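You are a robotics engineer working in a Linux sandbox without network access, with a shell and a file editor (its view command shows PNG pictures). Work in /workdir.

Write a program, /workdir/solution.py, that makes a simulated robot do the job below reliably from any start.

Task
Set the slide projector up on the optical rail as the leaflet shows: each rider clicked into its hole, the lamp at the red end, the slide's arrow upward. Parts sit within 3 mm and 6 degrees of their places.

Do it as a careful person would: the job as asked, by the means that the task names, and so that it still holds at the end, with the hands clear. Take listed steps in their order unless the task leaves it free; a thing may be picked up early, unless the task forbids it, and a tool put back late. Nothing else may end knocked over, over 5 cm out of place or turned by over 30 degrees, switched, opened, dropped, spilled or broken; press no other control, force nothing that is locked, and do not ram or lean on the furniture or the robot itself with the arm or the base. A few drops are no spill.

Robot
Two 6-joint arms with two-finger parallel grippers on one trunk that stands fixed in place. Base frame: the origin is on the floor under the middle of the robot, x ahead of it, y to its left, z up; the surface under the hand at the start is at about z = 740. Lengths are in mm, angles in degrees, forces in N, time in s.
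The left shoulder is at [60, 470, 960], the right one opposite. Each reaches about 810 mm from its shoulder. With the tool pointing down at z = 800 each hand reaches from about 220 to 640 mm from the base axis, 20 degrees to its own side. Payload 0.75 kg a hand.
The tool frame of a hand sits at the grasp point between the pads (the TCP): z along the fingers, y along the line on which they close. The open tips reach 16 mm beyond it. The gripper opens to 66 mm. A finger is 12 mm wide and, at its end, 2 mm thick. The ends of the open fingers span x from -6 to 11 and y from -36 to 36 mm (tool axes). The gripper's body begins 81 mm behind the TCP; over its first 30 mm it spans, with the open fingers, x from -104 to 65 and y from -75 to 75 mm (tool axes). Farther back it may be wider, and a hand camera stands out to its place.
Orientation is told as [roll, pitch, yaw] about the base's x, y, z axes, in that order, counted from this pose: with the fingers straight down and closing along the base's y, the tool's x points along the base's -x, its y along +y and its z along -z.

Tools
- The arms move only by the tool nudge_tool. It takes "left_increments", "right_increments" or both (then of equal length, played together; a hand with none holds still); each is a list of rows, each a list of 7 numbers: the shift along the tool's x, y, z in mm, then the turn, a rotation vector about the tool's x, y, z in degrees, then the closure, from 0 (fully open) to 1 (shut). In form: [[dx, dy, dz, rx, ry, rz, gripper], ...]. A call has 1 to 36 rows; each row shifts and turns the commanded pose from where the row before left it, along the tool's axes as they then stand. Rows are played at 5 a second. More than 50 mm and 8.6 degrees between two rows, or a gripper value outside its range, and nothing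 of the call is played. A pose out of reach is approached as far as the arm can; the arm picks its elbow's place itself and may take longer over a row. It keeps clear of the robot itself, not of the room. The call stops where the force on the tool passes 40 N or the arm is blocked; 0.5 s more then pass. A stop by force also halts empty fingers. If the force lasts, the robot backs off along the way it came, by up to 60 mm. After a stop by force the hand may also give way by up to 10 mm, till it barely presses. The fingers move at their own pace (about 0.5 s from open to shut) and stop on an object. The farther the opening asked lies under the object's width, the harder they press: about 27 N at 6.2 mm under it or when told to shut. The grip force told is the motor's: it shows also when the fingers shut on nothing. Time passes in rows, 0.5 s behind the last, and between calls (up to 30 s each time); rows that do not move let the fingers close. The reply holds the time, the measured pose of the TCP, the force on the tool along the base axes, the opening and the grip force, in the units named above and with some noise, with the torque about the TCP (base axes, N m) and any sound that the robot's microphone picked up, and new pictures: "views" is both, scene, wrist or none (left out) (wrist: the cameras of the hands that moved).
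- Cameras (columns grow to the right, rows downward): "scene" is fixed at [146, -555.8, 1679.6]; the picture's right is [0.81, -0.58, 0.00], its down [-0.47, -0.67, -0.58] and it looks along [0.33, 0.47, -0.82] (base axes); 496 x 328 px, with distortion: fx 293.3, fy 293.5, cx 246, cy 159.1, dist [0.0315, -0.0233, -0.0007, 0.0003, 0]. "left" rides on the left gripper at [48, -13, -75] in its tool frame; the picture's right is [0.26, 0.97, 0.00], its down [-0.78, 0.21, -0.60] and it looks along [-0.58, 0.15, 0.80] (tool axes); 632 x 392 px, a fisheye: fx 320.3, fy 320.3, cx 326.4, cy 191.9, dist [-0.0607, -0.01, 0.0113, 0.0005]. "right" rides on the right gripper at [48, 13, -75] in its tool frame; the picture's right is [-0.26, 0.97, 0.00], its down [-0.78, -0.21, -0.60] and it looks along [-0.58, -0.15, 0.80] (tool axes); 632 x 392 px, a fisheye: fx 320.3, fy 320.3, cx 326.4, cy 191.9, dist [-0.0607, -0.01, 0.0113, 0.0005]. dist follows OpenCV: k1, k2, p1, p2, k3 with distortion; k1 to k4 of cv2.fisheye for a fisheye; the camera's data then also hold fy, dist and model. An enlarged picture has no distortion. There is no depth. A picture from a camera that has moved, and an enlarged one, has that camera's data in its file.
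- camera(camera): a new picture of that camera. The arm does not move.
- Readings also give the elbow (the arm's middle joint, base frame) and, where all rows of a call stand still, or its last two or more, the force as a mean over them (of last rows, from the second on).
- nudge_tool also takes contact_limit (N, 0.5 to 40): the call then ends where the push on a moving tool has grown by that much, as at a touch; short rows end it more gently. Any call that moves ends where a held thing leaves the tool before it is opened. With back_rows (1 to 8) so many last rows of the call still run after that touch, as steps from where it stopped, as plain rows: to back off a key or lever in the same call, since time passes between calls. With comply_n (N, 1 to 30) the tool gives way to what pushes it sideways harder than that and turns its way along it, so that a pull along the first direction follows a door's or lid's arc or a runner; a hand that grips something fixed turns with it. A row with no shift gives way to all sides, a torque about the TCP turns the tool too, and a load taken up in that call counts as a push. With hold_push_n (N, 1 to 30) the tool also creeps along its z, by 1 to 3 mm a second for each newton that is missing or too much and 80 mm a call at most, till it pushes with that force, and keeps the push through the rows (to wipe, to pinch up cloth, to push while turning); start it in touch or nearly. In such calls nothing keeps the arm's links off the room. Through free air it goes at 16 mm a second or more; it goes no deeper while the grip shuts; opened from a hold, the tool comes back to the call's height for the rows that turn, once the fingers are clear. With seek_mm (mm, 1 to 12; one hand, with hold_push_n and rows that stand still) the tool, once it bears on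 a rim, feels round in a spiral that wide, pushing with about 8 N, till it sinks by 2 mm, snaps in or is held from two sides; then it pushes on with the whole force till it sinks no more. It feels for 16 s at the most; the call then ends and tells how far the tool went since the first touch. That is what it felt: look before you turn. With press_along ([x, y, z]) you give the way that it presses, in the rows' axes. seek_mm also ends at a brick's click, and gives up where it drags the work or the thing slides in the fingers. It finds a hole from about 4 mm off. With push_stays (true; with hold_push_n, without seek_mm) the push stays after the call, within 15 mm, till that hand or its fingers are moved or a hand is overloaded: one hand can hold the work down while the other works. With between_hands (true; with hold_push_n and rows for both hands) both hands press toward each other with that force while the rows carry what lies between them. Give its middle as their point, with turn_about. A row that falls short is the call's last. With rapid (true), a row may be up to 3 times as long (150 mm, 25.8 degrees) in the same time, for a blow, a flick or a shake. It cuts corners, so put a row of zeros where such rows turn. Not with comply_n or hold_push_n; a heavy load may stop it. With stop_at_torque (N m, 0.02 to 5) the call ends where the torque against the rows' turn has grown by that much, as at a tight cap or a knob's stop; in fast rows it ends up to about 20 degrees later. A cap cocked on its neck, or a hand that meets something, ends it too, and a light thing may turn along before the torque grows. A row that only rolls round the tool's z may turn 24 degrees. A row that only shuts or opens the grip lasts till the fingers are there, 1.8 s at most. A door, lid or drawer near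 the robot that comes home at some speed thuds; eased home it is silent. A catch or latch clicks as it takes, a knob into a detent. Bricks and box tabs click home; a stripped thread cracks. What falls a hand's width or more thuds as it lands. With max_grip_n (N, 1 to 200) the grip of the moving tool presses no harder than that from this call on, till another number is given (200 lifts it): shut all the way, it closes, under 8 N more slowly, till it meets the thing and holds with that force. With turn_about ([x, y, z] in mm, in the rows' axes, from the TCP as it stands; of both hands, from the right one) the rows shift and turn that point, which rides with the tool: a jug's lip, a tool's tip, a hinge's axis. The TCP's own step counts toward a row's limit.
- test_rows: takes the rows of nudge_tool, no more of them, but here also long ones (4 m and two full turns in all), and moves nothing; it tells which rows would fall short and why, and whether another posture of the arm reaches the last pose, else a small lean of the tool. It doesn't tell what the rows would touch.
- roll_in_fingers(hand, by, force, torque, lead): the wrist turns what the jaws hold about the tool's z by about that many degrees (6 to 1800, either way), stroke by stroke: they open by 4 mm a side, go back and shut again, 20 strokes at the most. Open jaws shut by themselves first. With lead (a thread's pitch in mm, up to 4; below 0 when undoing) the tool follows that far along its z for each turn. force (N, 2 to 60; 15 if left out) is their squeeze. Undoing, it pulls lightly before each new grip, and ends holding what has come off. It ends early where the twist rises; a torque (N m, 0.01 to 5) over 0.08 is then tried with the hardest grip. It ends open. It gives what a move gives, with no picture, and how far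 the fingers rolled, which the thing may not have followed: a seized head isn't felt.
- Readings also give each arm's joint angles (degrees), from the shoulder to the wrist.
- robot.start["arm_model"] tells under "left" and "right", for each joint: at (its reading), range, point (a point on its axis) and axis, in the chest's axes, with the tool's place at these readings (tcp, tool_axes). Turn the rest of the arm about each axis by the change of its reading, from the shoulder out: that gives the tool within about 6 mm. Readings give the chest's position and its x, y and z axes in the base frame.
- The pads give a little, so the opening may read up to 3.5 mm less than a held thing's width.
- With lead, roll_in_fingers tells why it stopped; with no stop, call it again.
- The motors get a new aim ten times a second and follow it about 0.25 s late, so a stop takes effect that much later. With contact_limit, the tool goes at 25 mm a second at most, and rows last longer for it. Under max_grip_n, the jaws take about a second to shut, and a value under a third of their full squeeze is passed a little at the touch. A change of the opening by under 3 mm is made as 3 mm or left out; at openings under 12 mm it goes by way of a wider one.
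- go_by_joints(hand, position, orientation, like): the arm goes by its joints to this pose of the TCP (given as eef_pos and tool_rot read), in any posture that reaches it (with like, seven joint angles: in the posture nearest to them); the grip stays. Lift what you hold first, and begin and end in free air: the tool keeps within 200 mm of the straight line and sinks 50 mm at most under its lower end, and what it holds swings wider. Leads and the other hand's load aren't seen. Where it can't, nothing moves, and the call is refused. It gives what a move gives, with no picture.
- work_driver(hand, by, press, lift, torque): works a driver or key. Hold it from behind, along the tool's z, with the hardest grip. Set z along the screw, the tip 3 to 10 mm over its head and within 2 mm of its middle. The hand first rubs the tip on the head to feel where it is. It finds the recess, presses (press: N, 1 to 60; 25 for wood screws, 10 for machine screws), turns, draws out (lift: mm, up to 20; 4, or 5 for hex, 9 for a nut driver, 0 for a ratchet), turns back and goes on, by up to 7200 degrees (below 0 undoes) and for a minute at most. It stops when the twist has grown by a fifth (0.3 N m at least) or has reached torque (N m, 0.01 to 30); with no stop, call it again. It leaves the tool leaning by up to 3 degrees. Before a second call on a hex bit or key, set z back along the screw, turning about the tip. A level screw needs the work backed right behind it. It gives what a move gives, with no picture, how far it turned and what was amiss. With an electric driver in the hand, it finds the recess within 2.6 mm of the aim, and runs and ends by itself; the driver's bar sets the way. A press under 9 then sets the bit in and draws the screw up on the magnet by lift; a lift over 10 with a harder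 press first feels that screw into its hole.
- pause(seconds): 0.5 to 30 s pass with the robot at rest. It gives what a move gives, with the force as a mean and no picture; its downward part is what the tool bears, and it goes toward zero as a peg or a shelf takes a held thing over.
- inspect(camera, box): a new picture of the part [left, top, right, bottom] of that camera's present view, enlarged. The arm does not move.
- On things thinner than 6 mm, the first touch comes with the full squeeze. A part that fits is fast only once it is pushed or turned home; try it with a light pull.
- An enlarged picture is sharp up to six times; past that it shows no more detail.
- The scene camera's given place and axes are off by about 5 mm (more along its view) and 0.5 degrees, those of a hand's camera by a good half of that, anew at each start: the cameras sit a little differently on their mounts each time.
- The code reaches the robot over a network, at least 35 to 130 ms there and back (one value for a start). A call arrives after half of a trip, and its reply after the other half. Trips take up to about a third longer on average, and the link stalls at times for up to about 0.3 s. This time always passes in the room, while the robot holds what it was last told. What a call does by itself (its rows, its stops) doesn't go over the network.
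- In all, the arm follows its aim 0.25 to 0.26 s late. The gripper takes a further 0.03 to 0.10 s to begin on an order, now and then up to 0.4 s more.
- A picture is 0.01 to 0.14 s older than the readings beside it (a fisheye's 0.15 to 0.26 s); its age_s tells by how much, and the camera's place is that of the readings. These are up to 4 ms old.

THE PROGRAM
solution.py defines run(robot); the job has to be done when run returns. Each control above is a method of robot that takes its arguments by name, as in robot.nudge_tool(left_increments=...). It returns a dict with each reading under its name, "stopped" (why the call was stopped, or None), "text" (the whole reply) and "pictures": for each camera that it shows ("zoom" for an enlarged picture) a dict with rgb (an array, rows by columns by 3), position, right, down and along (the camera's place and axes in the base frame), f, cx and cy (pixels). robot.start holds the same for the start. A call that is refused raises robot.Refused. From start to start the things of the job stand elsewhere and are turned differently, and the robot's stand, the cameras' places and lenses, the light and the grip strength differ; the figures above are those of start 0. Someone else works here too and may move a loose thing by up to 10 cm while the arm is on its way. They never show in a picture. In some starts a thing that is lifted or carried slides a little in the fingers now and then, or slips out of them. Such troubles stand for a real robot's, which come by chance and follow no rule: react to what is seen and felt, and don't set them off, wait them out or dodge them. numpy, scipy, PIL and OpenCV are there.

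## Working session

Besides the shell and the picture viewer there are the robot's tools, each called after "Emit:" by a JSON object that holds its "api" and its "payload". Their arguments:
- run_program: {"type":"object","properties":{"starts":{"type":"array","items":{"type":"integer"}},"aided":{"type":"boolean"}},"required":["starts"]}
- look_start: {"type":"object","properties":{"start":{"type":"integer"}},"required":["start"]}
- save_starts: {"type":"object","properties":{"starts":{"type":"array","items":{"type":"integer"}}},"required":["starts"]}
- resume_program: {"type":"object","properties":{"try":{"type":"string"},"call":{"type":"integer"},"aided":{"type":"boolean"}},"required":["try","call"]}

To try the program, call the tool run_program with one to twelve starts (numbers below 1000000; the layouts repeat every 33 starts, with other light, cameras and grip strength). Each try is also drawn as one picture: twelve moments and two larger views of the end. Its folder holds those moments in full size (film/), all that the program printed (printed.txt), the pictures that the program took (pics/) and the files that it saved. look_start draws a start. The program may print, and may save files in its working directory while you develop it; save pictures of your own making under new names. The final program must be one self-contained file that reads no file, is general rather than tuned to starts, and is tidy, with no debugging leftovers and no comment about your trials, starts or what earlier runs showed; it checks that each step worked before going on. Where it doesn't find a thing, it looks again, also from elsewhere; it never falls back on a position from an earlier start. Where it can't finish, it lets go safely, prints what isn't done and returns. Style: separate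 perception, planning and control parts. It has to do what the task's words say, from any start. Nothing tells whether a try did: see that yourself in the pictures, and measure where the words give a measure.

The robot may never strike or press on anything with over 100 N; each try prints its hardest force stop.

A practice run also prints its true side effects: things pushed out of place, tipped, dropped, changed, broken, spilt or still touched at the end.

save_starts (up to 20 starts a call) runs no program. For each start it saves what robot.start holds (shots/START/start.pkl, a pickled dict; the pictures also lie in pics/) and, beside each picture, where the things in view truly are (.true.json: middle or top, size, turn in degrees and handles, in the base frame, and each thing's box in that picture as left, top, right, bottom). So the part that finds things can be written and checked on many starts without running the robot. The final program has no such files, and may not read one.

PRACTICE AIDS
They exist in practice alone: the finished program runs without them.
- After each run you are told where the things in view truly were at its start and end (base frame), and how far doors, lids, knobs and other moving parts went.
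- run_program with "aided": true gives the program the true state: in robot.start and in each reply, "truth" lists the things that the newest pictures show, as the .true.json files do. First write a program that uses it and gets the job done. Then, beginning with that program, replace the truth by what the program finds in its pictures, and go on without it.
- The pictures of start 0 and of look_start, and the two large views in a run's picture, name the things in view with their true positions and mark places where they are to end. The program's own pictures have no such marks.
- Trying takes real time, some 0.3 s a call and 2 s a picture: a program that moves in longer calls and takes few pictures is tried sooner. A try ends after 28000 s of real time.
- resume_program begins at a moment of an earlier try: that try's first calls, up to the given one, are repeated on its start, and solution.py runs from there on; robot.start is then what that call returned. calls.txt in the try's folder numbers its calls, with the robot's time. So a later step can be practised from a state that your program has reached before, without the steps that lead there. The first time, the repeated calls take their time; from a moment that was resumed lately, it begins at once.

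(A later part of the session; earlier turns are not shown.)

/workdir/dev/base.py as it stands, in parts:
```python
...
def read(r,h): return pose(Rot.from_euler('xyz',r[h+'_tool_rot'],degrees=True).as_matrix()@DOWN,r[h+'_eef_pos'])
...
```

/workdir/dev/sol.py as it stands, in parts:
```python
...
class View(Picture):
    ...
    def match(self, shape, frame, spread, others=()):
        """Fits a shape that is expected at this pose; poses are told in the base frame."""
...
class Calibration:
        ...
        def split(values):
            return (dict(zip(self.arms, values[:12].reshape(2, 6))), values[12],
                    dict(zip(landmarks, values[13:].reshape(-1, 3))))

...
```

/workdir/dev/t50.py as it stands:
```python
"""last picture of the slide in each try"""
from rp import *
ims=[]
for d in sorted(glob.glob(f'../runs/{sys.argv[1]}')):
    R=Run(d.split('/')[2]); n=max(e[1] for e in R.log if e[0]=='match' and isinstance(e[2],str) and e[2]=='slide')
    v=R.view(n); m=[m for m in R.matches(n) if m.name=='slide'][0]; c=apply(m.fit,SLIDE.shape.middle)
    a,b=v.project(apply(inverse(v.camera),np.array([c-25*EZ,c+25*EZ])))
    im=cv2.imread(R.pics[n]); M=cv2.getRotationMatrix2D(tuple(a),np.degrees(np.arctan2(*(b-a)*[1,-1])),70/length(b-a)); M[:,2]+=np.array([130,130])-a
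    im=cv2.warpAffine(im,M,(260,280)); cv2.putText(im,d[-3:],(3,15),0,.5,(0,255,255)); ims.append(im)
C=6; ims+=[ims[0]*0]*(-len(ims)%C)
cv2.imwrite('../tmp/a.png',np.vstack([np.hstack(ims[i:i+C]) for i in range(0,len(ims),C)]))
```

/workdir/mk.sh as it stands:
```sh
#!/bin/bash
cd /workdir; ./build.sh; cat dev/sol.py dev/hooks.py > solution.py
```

Emit:
{"api": "run_program", "payload": {"starts": [251,261,262,263,264,265,266,267], "aided": true}}

```text
start 251: the program ran to its end; ended at 872 s after 697 calls; force stops 0; side effects: none; picture: runs/035_start251/film.png
truly, at the start (base frame, mm): optical rail middle [500.0, 14.0, 757.0], turned -80.0 degrees; green lamp house middle [636.0, 526.0, 767.0], turned 56.0 degrees; black mount holder middle [594.0, 283.0, 787.0], turned -86.0 degrees; black mount holder middle [588.0, 357.0, 787.0], turned -86.0 degrees; black mount holder middle [622.0, -255.0, 787.0], turned -83.0 degrees; white screen middle [625.0, -411.0, 805.0], turned -83.0 degrees; yellow filter middle [582.0, 437.0, 774.0], turned -86.0 degrees; blue condenser lens middle [452.0, -431.0, 774.0], turned -83.0 degrees; orange arrow slide middle [442.0, -352.0, 774.0], turned -83.0 degrees; red projection lens middle [591.0, -334.0, 774.0], turned -83.0 degrees; grey rider middle [353.0, 148.0, 759.0], turned -32.0 degrees; grey rider middle [426.0, 279.0, 768.0], turned -89.0 degrees; grey rider middle [370.0, 326.0, 768.0], turned -86.0 degrees; grey rider middle [407.0, -317.0, 768.0], turned 82.0 degrees; grey rider middle [477.0, -245.0, 768.0], turned 122.0 degrees; left optics parts board middle [489.0, 350.0, 753.0], turned -86.0 degrees
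truly, at the end (base frame, mm): optical rail middle [390.0, -60.0, 757.0], turned -91.0 degrees; green lamp house middle [392.0, 74.0, 826.0], turned -91.0 degrees; black mount holder middle [390.0, -42.0, 818.0], turned -91.0 degrees; black mount holder middle [391.0, 9.0, 818.0], turned -91.0 degrees; black mount holder middle [390.0, -105.0, 818.0], turned -92.0 degrees; white screen middle [388.0, -203.0, 836.0], turned -91.0 degrees; yellow filter middle [392.0, 54.0, 848.0], turned -91.0 degrees; blue condenser lens middle [391.0, 10.0, 847.0], turned -92.0 degrees; orange arrow slide middle [390.0, -42.0, 847.0], turned -91.0 degrees; red projection lens middle [390.0, -105.0, 847.0], turned -92.0 degrees; grey rider middle [391.0, -42.0, 781.0], turned -91.0 degrees; grey rider middle [392.0, 75.0, 781.0], turned -91.0 degrees; grey rider middle [391.0, 10.0, 781.0], turned -90.0 degrees; grey rider middle [388.0, -203.0, 781.0], turned 88.0 degrees; grey rider middle [390.0, -105.0, 781.0], turned 88.0 degrees; left optics parts board middle [489.0, 350.0, 753.0], turned -86.0 degrees
END 14 fil1 [-0.5  0.4  1. ] t1
The projector is set up.
troubles 0 calls 697

start 261: the program ran to its end; ended at 1013 s after 764 calls; force stops 0; side effects: none; picture: runs/035_start261/film.png
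truly, at the start (base frame, mm): optical rail middle [428.0, 67.0, 757.0], turned 1.0 degrees; green lamp house middle [544.0, 643.0, 767.0], turned -121.0 degrees; black mount holder middle [548.0, 256.0, 787.0], turned -88.0 degrees; black mount holder middle [546.0, 331.0, 787.0], turned -88.0 degrees; black mount holder middle [585.0, -263.0, 787.0], turned -92.0 degrees; white screen middle [565.0, -417.0, 805.0], turned -92.0 degrees; yellow filter middle [542.0, 411.0, 774.0], turned -88.0 degrees; blue condenser lens middle [391.0, -412.0, 774.0], turned -92.0 degrees; orange arrow slide middle [393.0, -332.0, 774.0], turned -92.0 degrees; red projection lens middle [543.0, -337.0, 774.0], turned -92.0 degrees; grey rider middle [347.0, 173.0, 763.0], turned -121.0 degrees; grey rider middle [469.0, 175.0, 759.0], turned 158.0 degrees; grey rider middle [326.0, 307.0, 768.0], turned -88.0 degrees; grey rider middle [333.0, -134.0, 759.0], turned -34.0 degrees; grey rider middle [506.0, -278.0, 768.0], turned -3.0 degrees; left optics parts board middle [446.0, 327.0, 753.0], turned -88.0 degrees
truly, at the end (base frame, mm): optical rail middle [346.0, -38.0, 757.0], turned -90.0 degrees; green lamp house middle [346.0, 95.0, 826.0], turned -90.0 degrees; black mount holder middle [346.0, -21.0, 818.0], turned -89.0 degrees; black mount holder middle [346.0, 31.0, 818.0], turned -89.0 degrees; black mount holder middle [347.0, -84.0, 818.0], turned -90.0 degrees; white screen middle [347.0, -182.0, 836.0], turned -89.0 degrees; yellow filter middle [346.0, 75.0, 847.0], turned -91.0 degrees; blue condenser lens middle [346.0, 32.0, 847.0], turned -89.0 degrees; orange arrow slide middle [346.0, -21.0, 847.0], turned -89.0 degrees; red projection lens middle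 [347.0, -83.0, 847.0], turned -90.0 degrees; grey rider middle [346.0, 31.0, 781.0], turned -89.0 degrees; grey rider middle [346.0, -21.0, 781.0], turned 91.0 degrees; grey rider middle [346.0, 96.0, 781.0], turned -90.0 degrees; grey rider middle [346.0, -84.0, 781.0], turned -90.0 degrees; grey rider middle [347.0, -182.0, 781.0], turned -90.0 degrees; left optics parts board middle [446.0, 326.0, 753.0], turned -88.0 degrees
Trying again: the rider is not where it was.
END 14 scr5 [0.5 0.6 0. ] t1 rid5 [0.5 0.6 0. ] t1
The projector is set up.
troubles 1 calls 764

start 262: the program ran to its end; ended at 1100 s after 785 calls; force stops 0; side effects: none; picture: runs/035_start262/film.png
truly, at the start (base frame, mm): optical rail middle [516.0, 10.0, 757.0], turned 180.0 degrees; green lamp house middle [410.0, 495.0, 767.0], turned 164.0 degrees; black mount holder middle [653.0, 217.0, 787.0], turned -90.0 degrees; black mount holder middle [653.0, 292.0, 787.0], turned -90.0 degrees; black mount holder middle [653.0, -277.0, 787.0], turned -90.0 degrees; white screen middle [638.0, -432.0, 805.0], turned -90.0 degrees; yellow filter middle [653.0, 372.0, 774.0], turned -90.0 degrees; blue condenser lens middle [463.0, -432.0, 774.0], turned -90.0 degrees; orange arrow slide middle [463.0, -352.0, 774.0], turned -90.0 degrees; red projection lens middle [613.0, -352.0, 774.0], turned -90.0 degrees; grey rider middle [432.0, 135.0, 759.0], turned -114.0 degrees; grey rider middle [540.0, 217.0, 768.0], turned 119.0 degrees; grey rider middle [396.0, 302.0, 765.0], turned 83.0 degrees; grey rider middle [477.0, -200.0, 763.0], turned 133.0 degrees; grey rider middle [497.0, -279.0, 768.0], turned 40.0 degrees; left optics parts board middle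 [553.0, 292.0, 753.0], turned -90.0 degrees
truly, at the end (base frame, mm): optical rail middle [425.0, -78.0, 757.0], turned -89.0 degrees; green lamp house middle [423.0, 55.0, 826.0], turned -89.0 degrees; black mount holder middle [425.0, -61.0, 818.0], turned -90.0 degrees; black mount holder middle [424.0, -9.0, 818.0], turned -90.0 degrees; black mount holder middle [426.0, -124.0, 818.0], turned -89.0 degrees; white screen middle [427.0, -221.0, 836.0], turned -89.0 degrees; yellow filter middle [424.0, 35.0, 847.0], turned -89.0 degrees; blue condenser lens middle [424.0, -8.0, 847.0], turned -90.0 degrees; orange arrow slide middle [425.0, -61.0, 847.0], turned -90.0 degrees; red projection lens middle [426.0, -124.0, 847.0], turned -88.0 degrees; grey rider middle [425.0, -61.0, 781.0], turned 91.0 degrees; grey rider middle [423.0, 56.0, 781.0], turned 92.0 degrees; grey rider middle [424.0, -9.0, 781.0], turned -89.0 degrees; grey rider middle [427.0, -222.0, 781.0], turned 91.0 degrees; grey rider middle [426.0, -124.0, 781.0], turned 91.0 degrees; right optics parts board middle [552.0, -352.0, 753.0], turned -90.0 degrees
Trying again: injected drop.
Trying again: injected drop.
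END 14 fil1 [ 0.5  0.7 -0. ] t1
The projector is set up.
troubles 0 calls 785

start 263: the program ran to its end; ended at 984 s after 738 calls; force stops 0; side effects: none; picture: runs/035_start263/film.png
truly, at the start (base frame, mm): optical rail middle [496.0, -35.0, 757.0], turned -93.0 degrees; green lamp house middle [352.0, 535.0, 767.0], turned 118.0 degrees; black mount holder middle [603.0, 217.0, 787.0], turned -90.0 degrees; black mount holder middle [603.0, 292.0, 787.0], turned -90.0 degrees; black mount holder middle [592.0, -288.0, 787.0], turned -89.0 degrees; white screen middle [581.0, -443.0, 805.0], turned -89.0 degrees; yellow filter middle [603.0, 372.0, 774.0], turned -90.0 degrees; blue condenser lens middle [406.0, -448.0, 774.0], turned -89.0 degrees; orange arrow slide middle [404.0, -368.0, 774.0], turned -89.0 degrees; red projection lens middle [554.0, -364.0, 774.0], turned -89.0 degrees; grey rider middle [362.0, 120.0, 759.0], turned -11.0 degrees; grey rider middle [529.0, 236.0, 768.0], turned -13.0 degrees; grey rider middle [322.0, 256.0, 763.0], turned 9.0 degrees; grey rider middle [370.0, -163.0, 759.0], turned -172.0 degrees; grey rider middle [440.0, -269.0, 768.0], turned 97.0 degrees; left optics parts board middle [503.0, 292.0, 753.0], turned -90.0 degrees
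truly, at the end (base frame, mm): optical rail middle [385.0, -92.0, 757.0], turned -90.0 degrees; green lamp house middle [384.0, 42.0, 826.0], turned -90.0 degrees; black mount holder middle [385.0, -74.0, 818.0], turned -90.0 degrees; black mount holder middle [385.0, -22.0, 818.0], turned -90.0 degrees; black mount holder middle [386.0, -137.0, 818.0], turned -89.0 degrees; white screen middle [387.0, -235.0, 836.0], turned -89.0 degrees; yellow filter middle [384.0, 22.0, 847.0], turned -91.0 degrees; blue condenser lens middle [385.0, -22.0, 847.0], turned -90.0 degrees; orange arrow slide middle [385.0, -74.0, 847.0], turned -90.0 degrees; red projection lens middle [386.0, -137.0, 847.0], turned -89.0 degrees; grey rider middle [384.0, 43.0, 781.0], turned -89.0 degrees; grey rider middle [385.0, -74.0, 781.0], turned -90.0 degrees; grey rider middle [385.0, -22.0, 781.0], turned 90.0 degrees; grey rider middle [387.0, -235.0, 781.0], turned 91.0 degrees; grey rider middle [386.0, -137.0, 781.0], turned 91.0 degrees; right optics parts board middle [494.0, -365.0, 753.0], turned -88.0 degrees
Trying again: the rider is not where it was.
Trying again: injected drop.
END 14 fil1 [-0.5  0.1  0. ] t1 scr5 [-0.5  0.6  0. ] t1 rid5 [-0.5  0.6  0. ] t1
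The projector is set up.
troubles 1 calls 738

start 264: the program ran to its end; ended at 1067 s after 779 calls; force stops 0; side effects: none; picture: runs/035_start264/film.png
truly, at the start (base frame, mm): optical rail middle [425.0, -17.0, 757.0], turned -151.0 degrees; green lamp house middle [451.0, 409.0, 776.0], turned 137.0 degrees; black mount holder middle [584.0, 272.0, 787.0], turned -85.0 degrees; black mount holder middle [578.0, 347.0, 787.0], turned -85.0 degrees; black mount holder middle [572.0, -329.0, 787.0], turned -92.0 degrees; white screen middle [552.0, -484.0, 805.0], turned -92.0 degrees; yellow filter middle [571.0, 426.0, 774.0], turned -85.0 degrees; blue condenser lens middle [377.0, -477.0, 774.0], turned -92.0 degrees; orange arrow slide middle [380.0, -397.0, 774.0], turned -92.0 degrees; red projection lens middle [530.0, -403.0, 774.0], turned -92.0 degrees; grey rider middle [407.0, 201.0, 763.0], turned -172.0 degrees; grey rider middle [546.0, 208.0, 763.0], turned 41.0 degrees; grey rider middle [402.0, 266.0, 768.0], turned -153.0 degrees; grey rider middle [378.0, -188.0, 759.0], turned -62.0 degrees; grey rider middle [505.0, -295.0, 768.0], turned -161.0 degrees; left optics parts board middle [478.0, 338.0, 753.0], turned -85.0 degrees
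truly, at the end (base frame, mm): optical rail middle [356.0, -84.0, 757.0], turned -92.0 degrees; green lamp house middle [360.0, 49.0, 826.0], turned -92.0 degrees; black mount holder middle [356.0, -67.0, 818.0], turned -92.0 degrees; black mount holder middle [358.0, -15.0, 818.0], turned -92.0 degrees; black mount holder middle [353.0, -130.0, 818.0], turned -91.0 degrees; white screen middle [351.0, -228.0, 836.0], turned -92.0 degrees; yellow filter middle [360.0, 29.0, 847.0], turned -92.0 degrees; blue condenser lens middle [359.0, -14.0, 847.0], turned -92.0 degrees; orange arrow slide middle [355.0, -67.0, 847.0], turned -92.0 degrees; red projection lens middle [353.0, -129.0, 847.0], turned -91.0 degrees; grey rider middle [358.0, -15.0, 781.0], turned 88.0 degrees; grey rider middle [356.0, -67.0, 781.0], turned -92.0 degrees; grey rider middle [360.0, 50.0, 781.0], turned -91.0 degrees; grey rider middle [351.0, -228.0, 781.0], turned 89.0 degrees; grey rider middle [354.0, -130.0, 781.0], turned 89.0 degrees; right optics parts board middle [470.0, -400.0, 753.0], turned -92.0 degrees
Trying again: injected drop.
Trying again: the fingers did not close right on the lamp.
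Trying again: injected drop.
END 14 sli3 [ 0.5 -1.6  0. ] t0 hol4 [ 0.6 -1.5  0. ] t0
The projector is set up.
troubles 1 calls 779

start 265: the program ran to its end; ended at 1612 s after 1029 calls; force stops 0; side effects: optics lamp on the floor; picture: runs/035_start265/film.png
truly, at the start (base frame, mm): optical rail middle [422.0, 2.0, 757.0], turned 164.0 degrees; green lamp house middle [309.0, 575.0, 768.0], turned 0.0 degrees; black mount holder middle [538.0, 266.0, 787.0], turned -90.0 degrees; black mount holder middle [538.0, 341.0, 787.0], turned -90.0 degrees; black mount holder middle [553.0, -249.0, 787.0], turned -90.0 degrees; white screen middle [539.0, -404.0, 805.0], turned -90.0 degrees; yellow filter middle [538.0, 421.0, 774.0], turned -90.0 degrees; blue condenser lens middle [364.0, -405.0, 774.0], turned -90.0 degrees; orange arrow slide middle [363.0, -325.0, 774.0], turned -90.0 degrees; red projection lens middle [513.0, -324.0, 774.0], turned -90.0 degrees; grey rider middle [280.0, 189.0, 759.0], turned 12.0 degrees; grey rider middle [483.0, 223.0, 768.0], turned -115.0 degrees; grey rider middle [371.0, 280.0, 768.0], turned -113.0 degrees; grey rider middle [277.0, -139.0, 759.0], turned -159.0 degrees; grey rider middle [402.0, -173.0, 759.0], turned 64.0 degrees; left optics parts board middle [438.0, 341.0, 753.0], turned -90.0 degrees
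truly, at the end (base frame, mm): optical rail middle [362.0, -22.0, 757.0], turned -90.0 degrees; black mount holder middle [362.0, -5.0, 818.0], turned -90.0 degrees; black mount holder middle [362.0, 47.0, 818.0], turned -89.0 degrees; black mount holder middle [363.0, -68.0, 818.0], turned -89.0 degrees; white screen middle [363.0, -166.0, 836.0], turned -89.0 degrees; yellow filter middle [539.0, 421.0, 774.0], turned -90.0 degrees; blue condenser lens middle [362.0, 47.0, 847.0], turned -89.0 degrees; orange arrow slide middle [362.0, -5.0, 847.0], turned -90.0 degrees; red projection lens middle [363.0, -67.0, 847.0], turned -89.0 degrees; grey rider middle [362.0, 47.0, 781.0], turned 91.0 degrees; grey rider middle [362.0, -5.0, 781.0], turned 91.0 degrees; grey rider middle [362.0, 112.0, 781.0], turned -90.0 degrees; grey rider middle [362.0, -68.0, 781.0], turned -89.0 degrees; grey rider middle [362.0, -166.0, 781.0], turned 90.0 degrees; left optics parts board middle [440.0, 340.0, 753.0], turned -90.0 degrees; right optics parts board middle [456.0, -323.0, 753.0], turned -89.0 degrees
Trying again: the rider at station 2 is not where it was.
Trying again: the rider at station 2 is not in its seat.
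Trying again: injected drop.
END 12
Not done: lamp at station 1, yellow filter at station 1
troubles 2 calls 1029

start 266: the program ran to its end; ended at 1307 s after 986 calls; force stops 0; side effects: none; picture: runs/035_start266/film.png
truly, at the start (base frame, mm): optical rail middle [486.0, -27.0, 757.0], turned 82.0 degrees; green lamp house middle [445.0, 555.0, 767.0], turned 70.0 degrees; black mount holder middle [603.0, 217.0, 787.0], turned -90.0 degrees; black mount holder middle [603.0, 292.0, 787.0], turned -90.0 degrees; black mount holder middle [623.0, -308.0, 787.0], turned -92.0 degrees; white screen middle [602.0, -462.0, 805.0], turned -92.0 degrees; yellow filter middle [603.0, 372.0, 774.0], turned -90.0 degrees; blue condenser lens middle [427.0, -456.0, 774.0], turned -92.0 degrees; orange arrow slide middle [430.0, -376.0, 774.0], turned -92.0 degrees; red projection lens middle [580.0, -381.0, 774.0], turned -92.0 degrees; grey rider middle [344.0, 193.0, 768.0], turned -25.0 degrees; grey rider middle [443.0, 299.0, 768.0], turned 176.0 degrees; grey rider middle [319.0, 357.0, 763.0], turned 99.0 degrees; grey rider middle [346.0, -297.0, 763.0], turned 40.0 degrees; grey rider middle [454.0, -253.0, 765.0], turned 176.0 degrees; left optics parts board middle [503.0, 292.0, 753.0], turned -90.0 degrees
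truly, at the end (base frame, mm): optical rail middle [387.0, -94.0, 757.0], turned -85.0 degrees; green lamp house middle [376.0, 39.0, 826.0], turned -84.0 degrees; black mount holder middle [386.0, -76.0, 818.0], turned -85.0 degrees; black mount holder middle [382.0, -25.0, 818.0], turned -84.0 degrees; black mount holder middle [391.0, -139.0, 818.0], turned -85.0 degrees; white screen middle [399.0, -237.0, 836.0], turned -85.0 degrees; yellow filter middle [378.0, 19.0, 848.0], turned -84.0 degrees; blue condenser lens middle [382.0, -26.0, 847.0], turned -84.0 degrees; orange arrow slide middle [386.0, -76.0, 847.0], turned -85.0 degrees; red projection lens middle [391.0, -139.0, 847.0], turned -85.0 degrees; grey rider middle [376.0, 40.0, 781.0], turned -84.0 degrees; grey rider middle [382.0, -25.0, 781.0], turned 96.0 degrees; grey rider middle [386.0, -77.0, 781.0], turned -86.0 degrees; grey rider middle [391.0, -140.0, 781.0], turned 95.0 degrees; grey rider middle [399.0, -237.0, 781.0], turned 95.0 degrees; right optics parts board middle [526.0, -378.0, 753.0], turned -92.0 degrees
Trying again: the right arm fell short of its aim: stopped in row 1 (right hand): the held thing left the tool; the commanded pose is now the measured one.
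Trying again: injected drop.
Trying again: injected drop.
END 14 fil1 [0.1 0.3 1. ] t1 hol3 [-0.5  0.5  0. ] t1 sli3 [-0.5  0.5  0. ] t1 rid3 [0.5 0.4 0. ] t1 hol4 [-0.3  0.3  0. ] t1 len4 [-0.3  0.3  0. ] t1 rid4 [0.7 0.2 0. ] t1
The projector is set up.
troubles 1 calls 986

start 267: the program ran to its end; ended at 1451 s after 904 calls; force stops 0; side effects: optics slide on the floor; picture: runs/035_start267/film.png
truly, at the start (base frame, mm): optical rail middle [476.0, -41.0, 757.0], turned -86.0 degrees; green lamp house middle [742.0, 440.0, 767.0], turned 46.0 degrees; black mount holder middle [542.0, 210.0, 787.0], turned -93.0 degrees; black mount holder middle [546.0, 285.0, 787.0], turned -93.0 degrees; black mount holder middle [553.0, -277.0, 787.0], turned -90.0 degrees; white screen middle [538.0, -432.0, 805.0], turned -90.0 degrees; yellow filter middle [550.0, 365.0, 774.0], turned -93.0 degrees; blue condenser lens middle [363.0, -432.0, 774.0], turned -90.0 degrees; orange arrow slide middle [363.0, -352.0, 774.0], turned -90.0 degrees; red projection lens middle [513.0, -352.0, 774.0], turned -90.0 degrees; grey rider middle [268.0, 149.0, 756.0], turned 51.0 degrees; grey rider middle [397.0, 232.0, 768.0], turned -61.0 degrees; grey rider middle [325.0, 307.0, 768.0], turned -116.0 degrees; grey rider middle [326.0, -154.0, 759.0], turned -156.0 degrees; grey rider middle [461.0, -300.0, 768.0], turned 51.0 degrees; left optics parts board middle [446.0, 290.0, 753.0], turned -93.0 degrees
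truly, at the end (base frame, mm): optical rail middle [351.0, -79.0, 757.0], turned -90.0 degrees; green lamp house middle [349.0, 55.0, 826.0], turned -90.0 degrees; black mount holder middle [351.0, -9.0, 819.0], turned -90.0 degrees; black mount holder middle [350.0, -61.0, 818.0], turned -90.0 degrees; black mount holder middle [351.0, -124.0, 818.0], turned -90.0 degrees; white screen middle [352.0, -221.0, 836.0], turned -90.0 degrees; yellow filter middle [349.0, 35.0, 847.0], turned -90.0 degrees; blue condenser lens middle [350.0, -10.0, 848.0], turned -90.0 degrees; red projection lens middle [351.0, -124.0, 847.0], turned -90.0 degrees; grey rider middle [351.0, -61.0, 781.0], turned 91.0 degrees; grey rider middle [350.0, 56.0, 781.0], turned -90.0 degrees; grey rider middle [351.0, -9.0, 782.0], turned -90.0 degrees; grey rider middle [352.0, -124.0, 781.0], turned -90.0 degrees; grey rider middle [352.0, -222.0, 781.0], turned 90.0 degrees; right optics parts board middle [456.0, -352.0, 753.0], turned -90.0 degrees; left optics parts board middle [446.0, 290.0, 753.0], turned -94.0 degrees
Trying again: the right arm fell short of its aim: stopped in row 3 (right hand): the held thing left the tool; the commanded pose is now the measured one.
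Trying again: injected drop.
END 13 hou1 [-0.5 -1.1  0. ] t1 fil1 [-0.5 -1.2  0. ] t1 rid1 [-0.5 -0.1  0. ] t1 hol2 [-0.5  0.5  1. ] t0 len2 [ 0.5 -0.5  1. ] t0 rid2 [-0.5  0.5  1. ] t0 hol3 [-0.5 -0.9  0. ] t1 rid3 [-0.5  0.1  0. ] t1 scr5 [-1.5  0.1  0. ] t1 rid5 [-0.5  0.1  0. ] t1
Not done: slide at station 3
troubles 1 calls 904
```

```bash
cd /workdir; grep -h -B6 -A3 "INJECT" runs/035_start265/dbg.txt | cut -c1-200; echo; grep -h -B6 -A3 "INJECT" runs/035_start267/dbg.txt | cut -c1-200; grep -h "INJECT" runs/035_start26[2346]/dbg.txt | cut -c1-200
```

```text
[ 571  842s r1068] plan lamp [297.1 574.4 793.4] held 1.7 left pinch 8 slant -46 q [-49  24 124  34  70  16] -> lamp at station 1  left pinch 8 slant 45 q [ 70  27 113 -67  47 123]
[ 572  844s r1071]       travel [ 0.9  0.6 -1.8] 0.4
[ 573  846s r1072]     heard: thud
[ 573  846s r1072]       fingers 64 -> 64.3
[ 574  847s r1073]     heard: thud
[ 574  847s r1073]       fingers 0 -> 0.0
[ 575  847s r1074] INJECT ('lamp', 0.15) [300.3 548.7 858.8]
[ 575  847s r1074] TROUBLE injected drop
[ 577  850s r1076]       fingers 8 -> 7.9
[ 578  852s r1078]       travel [ 1.9  0.4 -0.8] 0.3

[ 664  944s r1269]     match #664 slide sup 0.57 n 70 col 0.60 [0.4 0.6 9.8 0.8 0.8 0.6]
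[ 664  944s r1269] plan slide [ 361.4 -352.8  799.2] held 0.2 right pinch 1 slant 7 q [ 17  11 126  10  43 -80] -> slide at station 3  right pinch 1 slant 7 q [ 53  31  81   5  63 -39]
[ 665  945s r1271]       travel [ 1.6  0.1 -1.5] 0.3
[ 666  947s r1272]       fingers 60 -> 59.8
[ 667  948s r1274]     heard: thud
[ 667  948s r1274]       fingers 0 -> 0.0
[ 668  948s r1275] INJECT ('slide', 0.1) [ 363.6 -351.   855.5] ([402.0, -607.0, 3.0], 90)
[ 668  948s r1275] TROUBLE injected drop
[ 670  951s r1277]       fingers 8 -> 8.1
[ 671  953s r1278]       travel [ 1.2  0.8 -0. ] 0.4
[ 117  207s r 265] INJECT ('rider', 0.1) [456.3 149.9 838.6] ([460.0, 153.0, 761.0], 74) ([540.0, 217.0, 768.0], 0) ([396.0, 302.0, 765.0], 19) ([477.0, -200.0, 763.0], 19) ([497.0, -279.0, 768.0], 0)
[ 145  250s r 311] INJECT ('rider', 0.95) [ 522.8 -569.8  839.7] ([460.0, 153.0, 761.0], 74) ([540.0, 217.0, 768.0], 0) ([396.0, 302.0, 765.0], 19) ([532.0, -567.0, 759.0], 0) ([497.0, -279.0, 768.0],
[ 541  731s r 972] INJECT ('screen', 0.1) [ 592.1 -442.7  894.5] ([581.0, -443.0, 805.0], 0)
[  90  148s r 187] INJECT ('rider', 0.15) [ 387.9 -180.3  839.7] ([407.0, 201.0, 763.0], 14) ([546.0, 208.0, 763.0], 14) ([402.0, 266.0, 768.0], 0) ([266.0, -242.0, 759.0], 180) ([505.0, -295.0, 768.0
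[ 450  655s r 832] INJECT ('holder', 0.1) [555.6 348.1 879. ] ([585.0, 272.0, 787.0], 0) ([579.0, 347.0, 787.0], 1) ([572.0, -329.0, 787.0], 0)
[ 142  254s r 301] INJECT ('rider', 0.3) [ 483.7 -321.5  843.6] ([344.0, 193.0, 768.0], 0) ([443.0, 299.0, 768.0], 0) ([319.0, 357.0, 763.0], 13) ([346.0, -297.0, 763.0], 14) ([443.0, -337.0, 765.0], 
[ 189  322s r 372] INJECT ('rider', 0.1) [313.7 356.3 839.9] ([344.0, 193.0, 768.0], 0) ([443.0, 299.0, 768.0], 0) ([349.0, 375.0, 771.0], 90) ([346.0, -297.0, 763.0], 14) ([443.0, -337.0, 765.0], 90)
```

```bash
cd /workdir && cat src/50_plan.py
```

```text
# =============================================================================
# Planning: grasps, routes, stops on the way, and the rail's place
# =============================================================================

FINE = Grid(2.0)
STAND_OFF = 45.0
HOVER = 15.0
HARDEST = 45.0


class Obstacles:
    """Height maps of the scene, grown by several margins. Beyond the table's sides and back there may be walls."""

    MARGINS = ((2, 0.3), (6, 2), (12, 5), (18, 12), (26, 20))
    TRUNK = np.select([length(abs(FINE.places) - (60, 470)) < 105, FINE.places[..., 0] < 178], [935, 832]).astype("f4")

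    def __init__(self, scene, without=None):
        ground = scene.ground
        heights = np.maximum(GROUND.at(ground.heights, FINE.places), self.TRUNK)
        boxes = [box for shape, frame in scene.solids(without, with_lost=True) for box in apply(frame, shape.corners)]
        for box in sorted(boxes, key=lambda box: box[:, 2].max()):
            FINE.paint(heights, box, box[:, 2].max())
        self.layers = np.dstack([cv2.dilate(heights, FINE.disc(radius)) + rise for radius, rise in self.MARGINS])
        self.unknown = ground.table + np.minimum(1.5 * depth_in(ground.strange), 260)
        self.table, self.beyond = ground.table, ground.beyond

    def cost(self, frames, opening):
        """For each tool pose: 0 in the clear, more near things, infinite where the gripper would touch them."""
        skin = gripper_skin(opening)
        tiers = 2 * (skin[:, 2:] < -15) + np.arange(3)
        costs = []
        for batch in np.array_split(frames, len(frames) // 2000 + 1):
            points = skin @ batch[:, :3, :3].swapaxes(1, 2) + batch[:, None, :3, 3]
            tops = np.take_along_axis(FINE.at(self.layers, points), tiers[None], 2)
            depths = (tops - points[..., 2:]).max(1)
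            doubt = np.maximum((GROUND.at(self.unknown, points) - points[..., 2]).max(1), 0) / 20
            doubt += np.minimum(GROUND.at(self.beyond, points).max(1), 20) / 2
            costs.append(np.where(depths[:, 0] > 0, np.inf, np.clip(depths[:, 1:] / 4, 0, 1) @ [1.2, 0.4] + doubt))
        return np.concatenate(costs)

    def lift(self, points):
        """How far these points must rise to pass safely over everything."""
        tops = np.maximum(FINE.at(self.layers, points)[:, -1], GROUND.at(self.unknown, points))
        return max((np.maximum(tops + 12, self.table + 62) - points[:, 2]).max(), 0)


def nearest_arm(arms, place):
    return min(arms, key=lambda arm: length(place[:2] - arm.links.shoulder[:2]))


def route(arm, obstacles, end, skin):
    """Tool poses that lead to the end pose, with these points of the tool above all obstacles."""
    links = arm.links
    first, last = links.solve(arm.pose), links.solve(end)
    frames = links.forward(np.linspace(first, last, 2 + int((abs(last - first) / [3, 4, 5, 7, 7, 7]).max())))
    heights = np.array([frame[2, 3] + obstacles.lift(apply(frame, skin)) for frame in frames])
    frames[:, 2, 3] = np.minimum(np.maximum.accumulate(heights), np.maximum.accumulate(heights[::-1])[::-1])
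    return [*links.pulled_in(frames), end]


def viewpoint(arm, obstacles, target, bearing, tilt, distance):
    """A tool pose from which the camera sees the target, about from this side and at this slant."""
    mount, outward = arm.eye.mount[:3, 3], heading(target - arm.links.shoulder)
    frames, costs = [], []
    for way, slant, aside in itertools.product(range(-90, 91, 15), range(-10, 41, 10), (15, 25, 35, 45)):
        rotation = turn(EZ * (outward + way)) @ turn(-EY * slant) @ DOWN
        ray = turn(unit(np.cross(mount, EZ)) * aside) @ EZ
        frames.append(pose(rotation, target - rotation @ (mount + distance * ray)))
        costs.append(((way - bearing) / 25) ** 2 + ((slant - tilt) / 12) ** 2 + ((aside - 22) / 18) ** 2
                     + max(slant + aside - 60, 0) + max(target[2] + 150 - frames[-1][2, 3], 0))
    frames = np.array(frames)
    costs += np.minimum(arm.links.strain(frames) + (3 * obstacles.cost(frames, FULL_OPENING) if obstacles else 0), 1e3)
    return arm.links.pulled_in(frames[costs.argmin()])


def tool_pose(across, along, point, contact):
    """The pose of a tool that closes across and points along these directions, with its contact at the point."""
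    return pose(np.column_stack([np.cross(across, along), across, along]), point) @ shift(*-np.array(contact))


@cache
def grasps(shape, pinch):
    """The tool poses (part's frame) at which only the pads touch the part."""
    tips = finger_skin([0], opening_for(pinch.width) - 4, 4, 1.5)
    openings = (pinch.width + 1, opening_for(pinch.width))
    skin = np.vstack([finger_skin(range(0, 64, 4), opening, 7, 1.5) for opening in openings]
                     + [tips - EZ * back for back in range(-1, 60, 4)])
    frames = [tool_pose(across, turn(pinch.axis * angle) @ np.roll(pinch.axis, 1), pinch.point, PAD)
              for across in (pinch.axis, -pinch.axis) for angle in np.arange(0, 360, 7.5)]
    return [frame for frame in frames if shape.distance(apply(frame, skin)).min() > 0]


class Hold:
    """A way to hold or press a part: the arm, the pinch, and the poses of the tool and the leading foot on the part."""

    def __init__(self, part, arm, pinch, grasp):
        self.part, self.arm, self.pinch, self.grasp, self.width = part, arm, pinch, grasp, pinch.width
        self.foot = spin()

    @property
    def cost(self):
        """The pinch's own cost, and a growing one for the times that holds like this one failed."""
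        failures = sum(np.mean([other.pinch is self.pinch, other.grasp[:3, 2] @ self.grasp[:3, 2] > 0.9])
                       for other in self.part.failed_holds if other.arm is self.arm)
        return self.pinch.cost + failures ** 1.6


class Stop:
    """A pose at which a part can be let go, on the table or twisted so in a seat, and the price of halting there."""

    def __init__(self, frame, price, seat=None, twist=None):
        self.frame, self.price, self.seat, self.twist = frame, price, seat, twist


def holds_of(part, arms):
    return [Hold(part, arm, pinch, grasp) for arm in arms for pinch in part.kind.pinches
            for grasp in grasps(part.kind.shape, pinch)]


def hold_costs(holds, frames, obstacles):
    """For each pose of the part and each hold, how hard it is to take or leave the part there."""
    columns = []
    for (arm, pinch), group in itertools.groupby(holds, key=lambda hold: (hold.arm, hold.pinch)):
        group = list(group)
        tools = np.array(frames)[:, None] @ np.array([hold.grasp for hold in group])
        slant = angle_between(tools[..., :3, 2], -EZ)
        costs = np.where(slant < 95, (slant / 50) ** 4 + (tools[..., 2, 0] + 0.25) ** 2, np.inf)
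        opening, shut = opening_for(pinch.width), pinch.width - 2
        for term in (lambda frames: arm.links.strain(frames) / 2,
                     lambda frames: arm.links.strain(shift(z=group[0].part.kind.entry + 15) @ frames) / 2,
                     lambda frames: np.maximum(obstacles.cost(frames, opening), obstacles.cost(frames, shut)),
                     lambda frames: obstacles.cost(frames @ shift(z=-0.6 * STAND_OFF), opening) / 3):
            live = costs < 15
            costs[live] += term(tools[live])
            costs[~live] = np.inf
        columns.append(costs)
    return np.hstack(columns)


def stop_costs(holds, stops, obstacles, rise=0):
    """The hold costs for letting go this far above these stops. The hand's camera has to see a seat under the part."""
    costs = rise / 2 + hold_costs(holds, [shift(z=rise) @ stop.frame for stop in stops], obstacles)
    backs = np.linalg.inv([hold.grasp @ hold.arm.eye.mount for hold in holds])
    for row, stop in zip(costs, stops):
        if stop.seat:
            mouth = (inverse(stop.twist) @ shift(z=-HOVER - 10))[:, 3]
            margin = holds[0].arm.eye.lens.project(backs[:, :3] @ mouth)[:, 1]
            row += np.where(margin < 5, np.inf, np.maximum(40 - margin, 0) / 20)
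    return costs


def seat_stops(scene, part):
    """The poses in free seats at which the part keeps clear of its neighbours."""
    stops = [Stop(scene.rail.frame @ seat.frame @ twist, 4, seat, twist) for seat, twist in scene.openings(part)]
    fellows = [other for other in scene.mounted(part) if other.kind.entry == part.kind.entry]
    return [stop for stop in stops if all(
        other.kind.shape.distance(apply(inverse(other.frame) @ stop.frame, part.kind.shape.skin[0])).min() > 4
        for other in fellows)]


def table_stops(scene, part, arms, keep_clear=None):
    """Poses at which the part can lie on free, level spots within easy reach."""
    ground, shape = scene.ground, part.kind.shape
    free = ground.top & (ground.strange == 0) & (ground.plain | (ground.boards == 0))
    free &= clear_of(box for other, frame in scene.solids(part) for box in apply(frame, other.corners)) > 0
    if keep_clear is not None:
        free &= ~keep_clear
    room = np.minimum(depth_in(free), 10 + depth_in(ground.boards) + depth_in(ground.boards == 0))
    cramp = np.maximum(shape.radius + 30 - room, 0) + np.where(room < 0.8 * shape.radius + 8, np.inf, 0)
    cramp += np.maximum(110 - depth_in(ground.top), 0)
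    stretches = [abs(length(GROUND.places - arm.links.shoulder[:2]) - 470) / 5 for arm in arms]
    stops = []
    for stretch in 2 * [np.maximum(*stretches), *stretches]:
        cell = np.unravel_index((cramp + stretch).argmin(), GROUND.size)
        if np.isfinite(cramp[cell]):
            for side, yaw in itertools.product(part.kind.sides, range(0, 360, 30)):
                frame = lay(shape, turn(EZ * yaw) @ face_down(side), GROUND.places[cell], ground.heights[cell])
                stops.append(Stop(frame, 7 if part.kind.fixture and side[2] else 2.5))
            cramp[length(GROUND.places - GROUND.places[cell]) < 70] = np.inf
    return stops


class Leg:
    """One carry of a part, and the cost of the whole way that it begins."""

    def __init__(self, cost, hold, stop):
        self.cost, self.hold, self.stop = cost, hold, stop


def plan_carry(scene, part, arms, goals, held=None):
    """The first leg of the cheapest way to one of the goals, by stops at which the grasp is changed."""
    if not goals:
        return Leg(np.inf, held, None)
    obstacles, holds = Obstacles(scene, part), holds_of(part, arms)
    hold_prices = np.array([hold.cost for hold in holds])
    first_holds = [held] if held else holds
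    taking = np.zeros(1) if held else hold_prices + hold_costs(holds, [part.frame], obstacles)[0]
    stops, costs = goals, stop_costs(holds, goals, obstacles)
    to_go = np.array([angle_apart(part.frame, goal.frame) / 180 for goal in goals])
    to_go *= 1.5 if part.kind.fixture else 0.2

    def best_leg():
        leaving = np.min([stop_costs([held], stops, obstacles, rise) for rise in (0, 3, 6)], 0) if held else costs
        totals = taking + leaving + to_go[:, None]
        row, column = np.unravel_index(totals.argmin(), totals.shape)
        return Leg(totals[row, column], first_holds[column], stops[row])

    leg = best_leg()
    if leg.cost > taking.min() + (costs + hold_prices + to_go[:, None]).min() + 2.5:
        halts = table_stops(scene, part, arms) + ([] if part.kind is RIDER else seat_stops(scene, part))
        stops, costs = goals + halts, np.vstack([costs, stop_costs(holds, halts, obstacles)])
        to_go = np.r_[to_go, np.full(len(halts), np.inf)]
        prices = np.array([stop.price for stop in stops])
        for _ in range(4):
            to_go = np.minimum(to_go, prices + (costs + hold_prices + (costs + to_go[:, None]).min(0)).min(1))
        leg = best_leg()
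    return leg


def find_blocker(scene, part, arms, goals):
    """A loose part that has to go before this one can be taken to its goals, if there is one."""
    cleared = copy.copy(scene)
    others = (other for other in scene.loose() if other is not part)
    for other in sorted(others, key=lambda other: length(other.middle - part.middle))[:3]:
        cleared.parts = [kept for kept in cleared.parts if kept is not other]
        if plan_carry(cleared, part, arms, goals).cost <= HARDEST:
            return other
    return None


def plan_press(scene, part, arms):
    """The easiest way to set the fingertips on the crown of a part that is in its seat.

    A rider that is down but leans is pressed on its high side, though not so far out that the rail could tip.
    """
    crown, holds = part.kind.crown, []
    if part.kind is RIDER and part.leans and part.gap < 2.5:
        high, hole = unit((EZ - part.up) @ scene.rail.frame[:3, :3] * [1, 1, 0]), part.seat.hole[:3, 3]
        crown = Pinch(np.cross(EZ, high), np.clip(hole + crown.point + 12 * high, -149, 149) - hole, 12)
    edge = 4.8 if part.kind in (RIDER, LAMP) else 1.5
    for arm, across, slant in itertools.product(arms, (crown.axis, -crown.axis), (-22, -11, 0, 11, 22)):
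        stance = tool_pose(across, turn(across * slant) @ -EZ, crown.point, FINGERTIP + np.sign(slant) * edge * EX)
        holds.append(Hold(part, arm, crown, inverse(part.twist) @ stance))
    costs = hold_costs(holds, [part.frame], Obstacles(scene, part))[0]
    strains = [hold.arm.links.strain(part.frame @ hold.grasp) for hold in holds]
    return holds[np.argmin(np.minimum(costs, 20) + np.minimum(strains, 50))]


def next_probe(misses):
    """Where to aim next in a seat's mouth, given the spots at which the part did not go in (nan: says nothing)."""
    spots = np.stack(np.meshgrid(*2 * [np.linspace(-4, 4, 33)]), -1)
    odds = np.exp(-0.5 * (length(spots) / 1.3) ** 2)
    for miss in misses:
        odds *= 1 - 0.85 / (1 + (np.nanmax(abs(spots - miss), axis=-1) / 1.2) ** 6)
    return spots.reshape(-1, 2)[cv2.GaussianBlur(odds, (0, 0), 3.5).argmax()]
```

```bash
cd /workdir && for f in $(grep -l "left the tool" runs/*/dbg.txt); do python3 - "$f" <<'P'
import sys,re
L=open(sys.argv[1]).read().split('\n')
for i,l in enumerate(L):
    if 'STOP' in l and 'left the tool' in l:
        g=next((L[j] for j in range(i,0,-1) if 'gripped' in L[j]),'')
        p=next((L[j] for j in range(i,0,-1) if ' plan ' in L[j] or 'railplan' in L[j]),'')
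        t=lambda s:float(re.match(r'\[\s*\d+\s+(\d+)s',s).group(1))
        c=lambda s:int(re.match(r'\[\s*(\d+)',s).group(1))
        pos=re.findall(r'\[[-\d., ]+\]',l[20:])
        nx=next((L[j] for j in range(i,len(L)) if 'PUT' in L[j]),'')
        print(sys.argv[1][5:17], p[20:].split()[1], 'dt %.0f dc %d'%(t(l)-t(g),c(l)-c(g)), 't',t(l), pos[1] if len(pos)>1 else '', l[l.find('row'):l.find('row')+6], '|', nx[20:70])
P
done
```

```text
026_start132 rider dt 6 dc 5 t 364.0 [484.2, -295.4, 850.0] row 9  | UT rider [ 385.8 -308.8  767.7] tilt 180
026_start135 rider dt 4 dc 3 t 256.0 [323.8, 306.5, 812.4] row 2  | UT rider [317.5 304.2 767.8] tilt 0
027_start149 rider dt 7 dc 5 t 307.0 [435.2, 111.4, 829.9] row 7  | UT rider [387.2 125.  755.7] tilt 90
027_start188 rider dt 6 dc 5 t 248.0 [466.8, 231.3, 835.9] row 6  | UT rider [452.8 246.3 769.3] tilt 0
027_start188 rider dt 3 dc 3 t 434.0 [566.5, -214.8, 808.5] row 1  | UT rider [ 567.  -224.8  768.3] tilt 0
027_start188 lamp dt 4 dc 2 t 596.0 [738.6, 309.2, 819.4] row 3  | UT lamp [780.6 309.6 766.9] tilt 90
028_start177 lamp dt 8 dc 5 t 504.0 [524.4, 158.8, 859.8] row 6  | UT lamp [495.1 176.3 765.2] tilt 90
028_start177 red dt 8 dc 5 t 956.0 [359.3, -143.6, 941.8] row 17 | 
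028_start194 rider dt 6 dc 5 t 486.0 [368.1, -301.1, 842.3] row 6  | UT rider [ 344.6 -313.1  765.2] tilt 20
029_start235 holder dt 6 dc 5 t 743.0 [457.8, -188.5, 865.6] row 10 | UT holder [ 493.  -208.7  777.4] tilt 0
029_start237 rider dt 3 dc 3 t 411.0 [509.3, 240.7, 814.7] row 2  | UT rider [503.1 236.8 768.9] tilt 0
034_start251 rider dt 4 dc 3 t 324.0 [478.8, -244.0, 810.5] row 2  | UT rider [ 467.5 -240.1  768.3] tilt 0
034_start251 rider dt 5 dc 5 t 351.0 [446.7, -183.7, 840.3] row 6  | UT rider [ 494.9 -178.5  760.2] tilt 90
034_start252 rider dt 6 dc 5 t 275.0 [472.2, 231.4, 855.6] row 7  | UT rider [474.8 278.8 770.2] tilt 1
034_start261 rider dt 6 dc 5 t 478.0 [486.0, -261.4, 834.3] row 5  | UT rider [ 542.3 -296.8  764.2] tilt 90
035_start266 [480.2 dt 13 dc 3 t 179.0 [443.6, 7.8, 792.5] row 1  | UT rider [ 435.5 -336.9  765.1] tilt 90
035_start267 rider dt 3 dc 3 t 483.0 [461.0, -293.2, 814.3] row 3  | UT rider [ 450.8 -295.7  768.5] tilt 0
```

```bash
cd /workdir && cat src/60_arm.py
```

```text
# =============================================================================
# Control: moving the arms
# =============================================================================

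class Trouble(Exception):
    """A step did not work out."""


class Link:
    """The line to the robot. Keeps the latest readings."""

    def __init__(self, robot):
        self.robot = robot
        self.readings = robot.start

    def call(self, tool, **arguments):
        try:
            reply = getattr(self.robot, tool)(**arguments)
        except self.robot.Refused as refusal:
            raise Trouble(f"{tool} was refused: {refusal}") from refusal
        if "left_eef_pos" in reply:
            self.readings = reply
        return reply


class Arm:
    """One arm. Poses are true ones: the readings, corrected by the joints' calibrated offsets."""

    STIFFNESS = np.array([1.5, 4.5, 4.5, 0.85, 2.0, 0.3])

    def __init__(self, link, name):
        self.link, self.name = link, name
        start = link.robot.start
        self.links = Kinematics(start["arm_model"][name], np.array(start["chest position"]))
        self.side = np.sign(self.links.shoulder[1])
        self.offsets = np.zeros(6)
        self.aim = self.joints
        self.closure = 0.0
        self.heard_click = False
        self.sag = np.zeros(6)
        self.eye = Eye(self)

    def reading(self, key):
        return self.link.readings[f"{self.name}_{key}"]

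    @property
    def read_pose(self):
        rotation = Rotation.from_euler("xyz", self.reading("tool_rot"), degrees=True).as_matrix()
        return pose(rotation @ DOWN, self.reading("eef_pos"))

    @property
    def joints(self):
        return self.links.solve(self.read_pose)

    @property
    def pose(self):
        return self.links.forward(self.joints + self.offsets)

    @property
    def opening(self):
        return self.reading("grip_width")

    @property
    def push(self):
        return self.reading("ft_force")[2]

    @property
    def touches(self):
        return self.push > 5.5

    def joints_for(self, frame):
        return self.links.solve(frame) - self.offsets

    def stretch(self, joints):
        return length(self.links.wrist(self.links.forward(joints))[:2])

    def usual_sag(self, joints):
        """By how much the aim has to differ from these joint angles to bear the arm's own weight."""
        return np.array([0, 0.6 - self.stretch(joints) / 278, -0.4, 0, 0, 0])

    def slack(self, joints):
        """By how much the aim has to lead each of the three big joints to overcome its friction."""
        return np.array([0.1, max(self.stretch(joints) / 600, 0.55), 0.46])

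    def rows_through(self, aims, pace):
        """Rows that take the aim through these joint angles, by at most pace mm a row."""
        rows = []
        for aim in aims:
            for count in itertools.count(max(1, int(np.ceil(abs(aim - self.aim).max() / 12)))):
                frames = self.links.forward(np.linspace(self.aim, aim, count + 1))
                steps = np.array([step_between(a, b) for a, b in zip(frames, frames[1:])])
                if length(steps[:, :3]).max() <= pace and length(steps[:, 3:]).max() <= min(8.4, 1 + pace / 4):
                    break
            rows += [[*step, self.closure] for step in steps.tolist()]
            self.aim = np.array(aim)
        return rows

    def play(self, rows, rest=0):
        rows = rows + [[0.0] * 6 + [self.closure]] * rest
        for first in range(0, len(rows), 36):
            reply = self.link.call("nudge_tool", **{f"{self.name}_increments": rows[first:first + 36]})
            self.heard_click |= "snap" in reply["text"] or "click" in reply["text"]
            if reply["stopped"] or "out of reach" in reply["text"]:
                self.anchor()
                raise Trouble(f"the {self.name} arm fell short of its aim: {reply['stopped'] or 'out of reach'}")

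    def set_fingers(self, opening):
        closure = float(np.clip(1 - opening / FULL_OPENING, 0, 1))
        if closure != self.closure:
            self.closure = closure
            self.play([], rest=2)

    def anchor(self):
        """Orders the very pose that the arm is read at, so that its aim is known."""
        self.aim, self.sag = self.joints, np.zeros(6)
        self.link.call("go_by_joints", hand=self.name, position=self.reading("eef_pos"),
                       orientation=self.reading("tool_rot"), like=self.reading("joint angles"))

    def travel(self, frames, pace=45.0, rest=0):
        """Moves through these poses, straight in joint space, each big joint led by its slack."""
        stations, aims = [self.joints] + [self.joints_for(frame) for frame in frames], []
        for start, end in zip(stations, stations[1:]):
            lead = np.r_[np.clip((end - start)[:3] / 0.3, -1, 1) * self.slack(end), 0, 0, 0]
            aims += [joints + self.usual_sag(joints) + lead for joints in ([end] if aims else [start, end])]
        self.sag = self.usual_sag(stations[-1])
        self.play(self.rows_through(aims, pace), rest)
        self.note_lag(stations[-2])

    def inch(self, point, target, weights=(1, 1, 0.3), rest=0):
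        """One short shift that takes a point of the tool to the target.

        The three big joints stick till their aim leads them by their slack, while the wrist follows at once.
        """
        joints = self.joints
        lead, slack = (self.aim - joints - self.sag)[:3], self.slack(joints)
        to_aims = np.linalg.pinv(self.links.jacobian(self.aim))[:, :3]
        to_point = self.links.jacobian(joints + self.offsets, point)[:3] * np.array(weights)[:, None]
        wanted = (target - apply(self.pose, point)) * weights

        def attempt(ways):
            response = (to_point * [*abs(ways), 1, 1, 1]) @ to_aims
            missing = wanted + to_point[:, :3] @ (abs(ways) * (ways * slack - lead))
            move = np.linalg.solve(response.T @ response + 1e-3 * np.eye(3), response.T @ missing)
            change = to_aims @ move
            swallowed = np.clip(lead + change[:3], -slack, slack) - lead
            change[:3] -= swallowed
            doubt = 0.15 * to_point[:, :3] * swallowed * (abs(change[:3]) > 1e-6)
            return np.sum((to_point @ change - wanted) ** 2) + np.sum(doubt ** 2) + 1e-3 * move @ move, move

        attempts = [attempt(np.array(ways)) for ways in itertools.product((-1, 0, 1), repeat=3)]
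        before = self.links.forward(self.aim)
        after = self.links.pulled_in(shift(*min(attempts, key=lambda entry: entry[0])[1]) @ before)
        step = (inverse(before) @ after)[:3, 3]
        count = int(length(step) // 14) + 1
        self.aim = self.links.solve(after)
        self.play([[*(step / count).tolist(), 0.0, 0.0, 0.0, self.closure]] * count, rest)
        self.note_lag(joints)

    def note_lag(self, joints_before):
        """Updates the sag: a big joint that has just followed its aim stands at the end of its slack."""
        joints = self.joints
        lead, slack = (self.aim - joints - self.sag)[:3], self.slack(joints)
        followed = np.sign(lead) * (joints - joints_before)[:3] > [0.06, 0.1, 0.15]
        self.sag[:3] += 0.5 * (lead - np.where(followed, np.sign(lead) * slack, np.clip(lead, -slack, slack)))

    def lean(self, force, point, way=-EZ):
        """Pushes with a point of the tool, by aiming the soft joints past where they stand."""
        joints = self.joints
        give = force * way @ np.degrees(self.links.jacobian(joints + self.offsets, point)[:3]) / 1000 / self.STIFFNESS
        self.sag = self.usual_sag(joints)
        self.play(self.rows_through([joints + self.sag + share * give for share in (0.8, 1)], 8))
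```

```bash
cd /workdir && ./mk.sh && python3 dev/t50.py '034*' 2>&1 | tail -3; ls -t tmp/*.png | head -2
```

```text
    C=6; ims+=[ims[0]*0]*(-len(ims)%C)
               ~~~^^^
IndexError: list index out of range
tmp/a.png
tmp/a028.png
```

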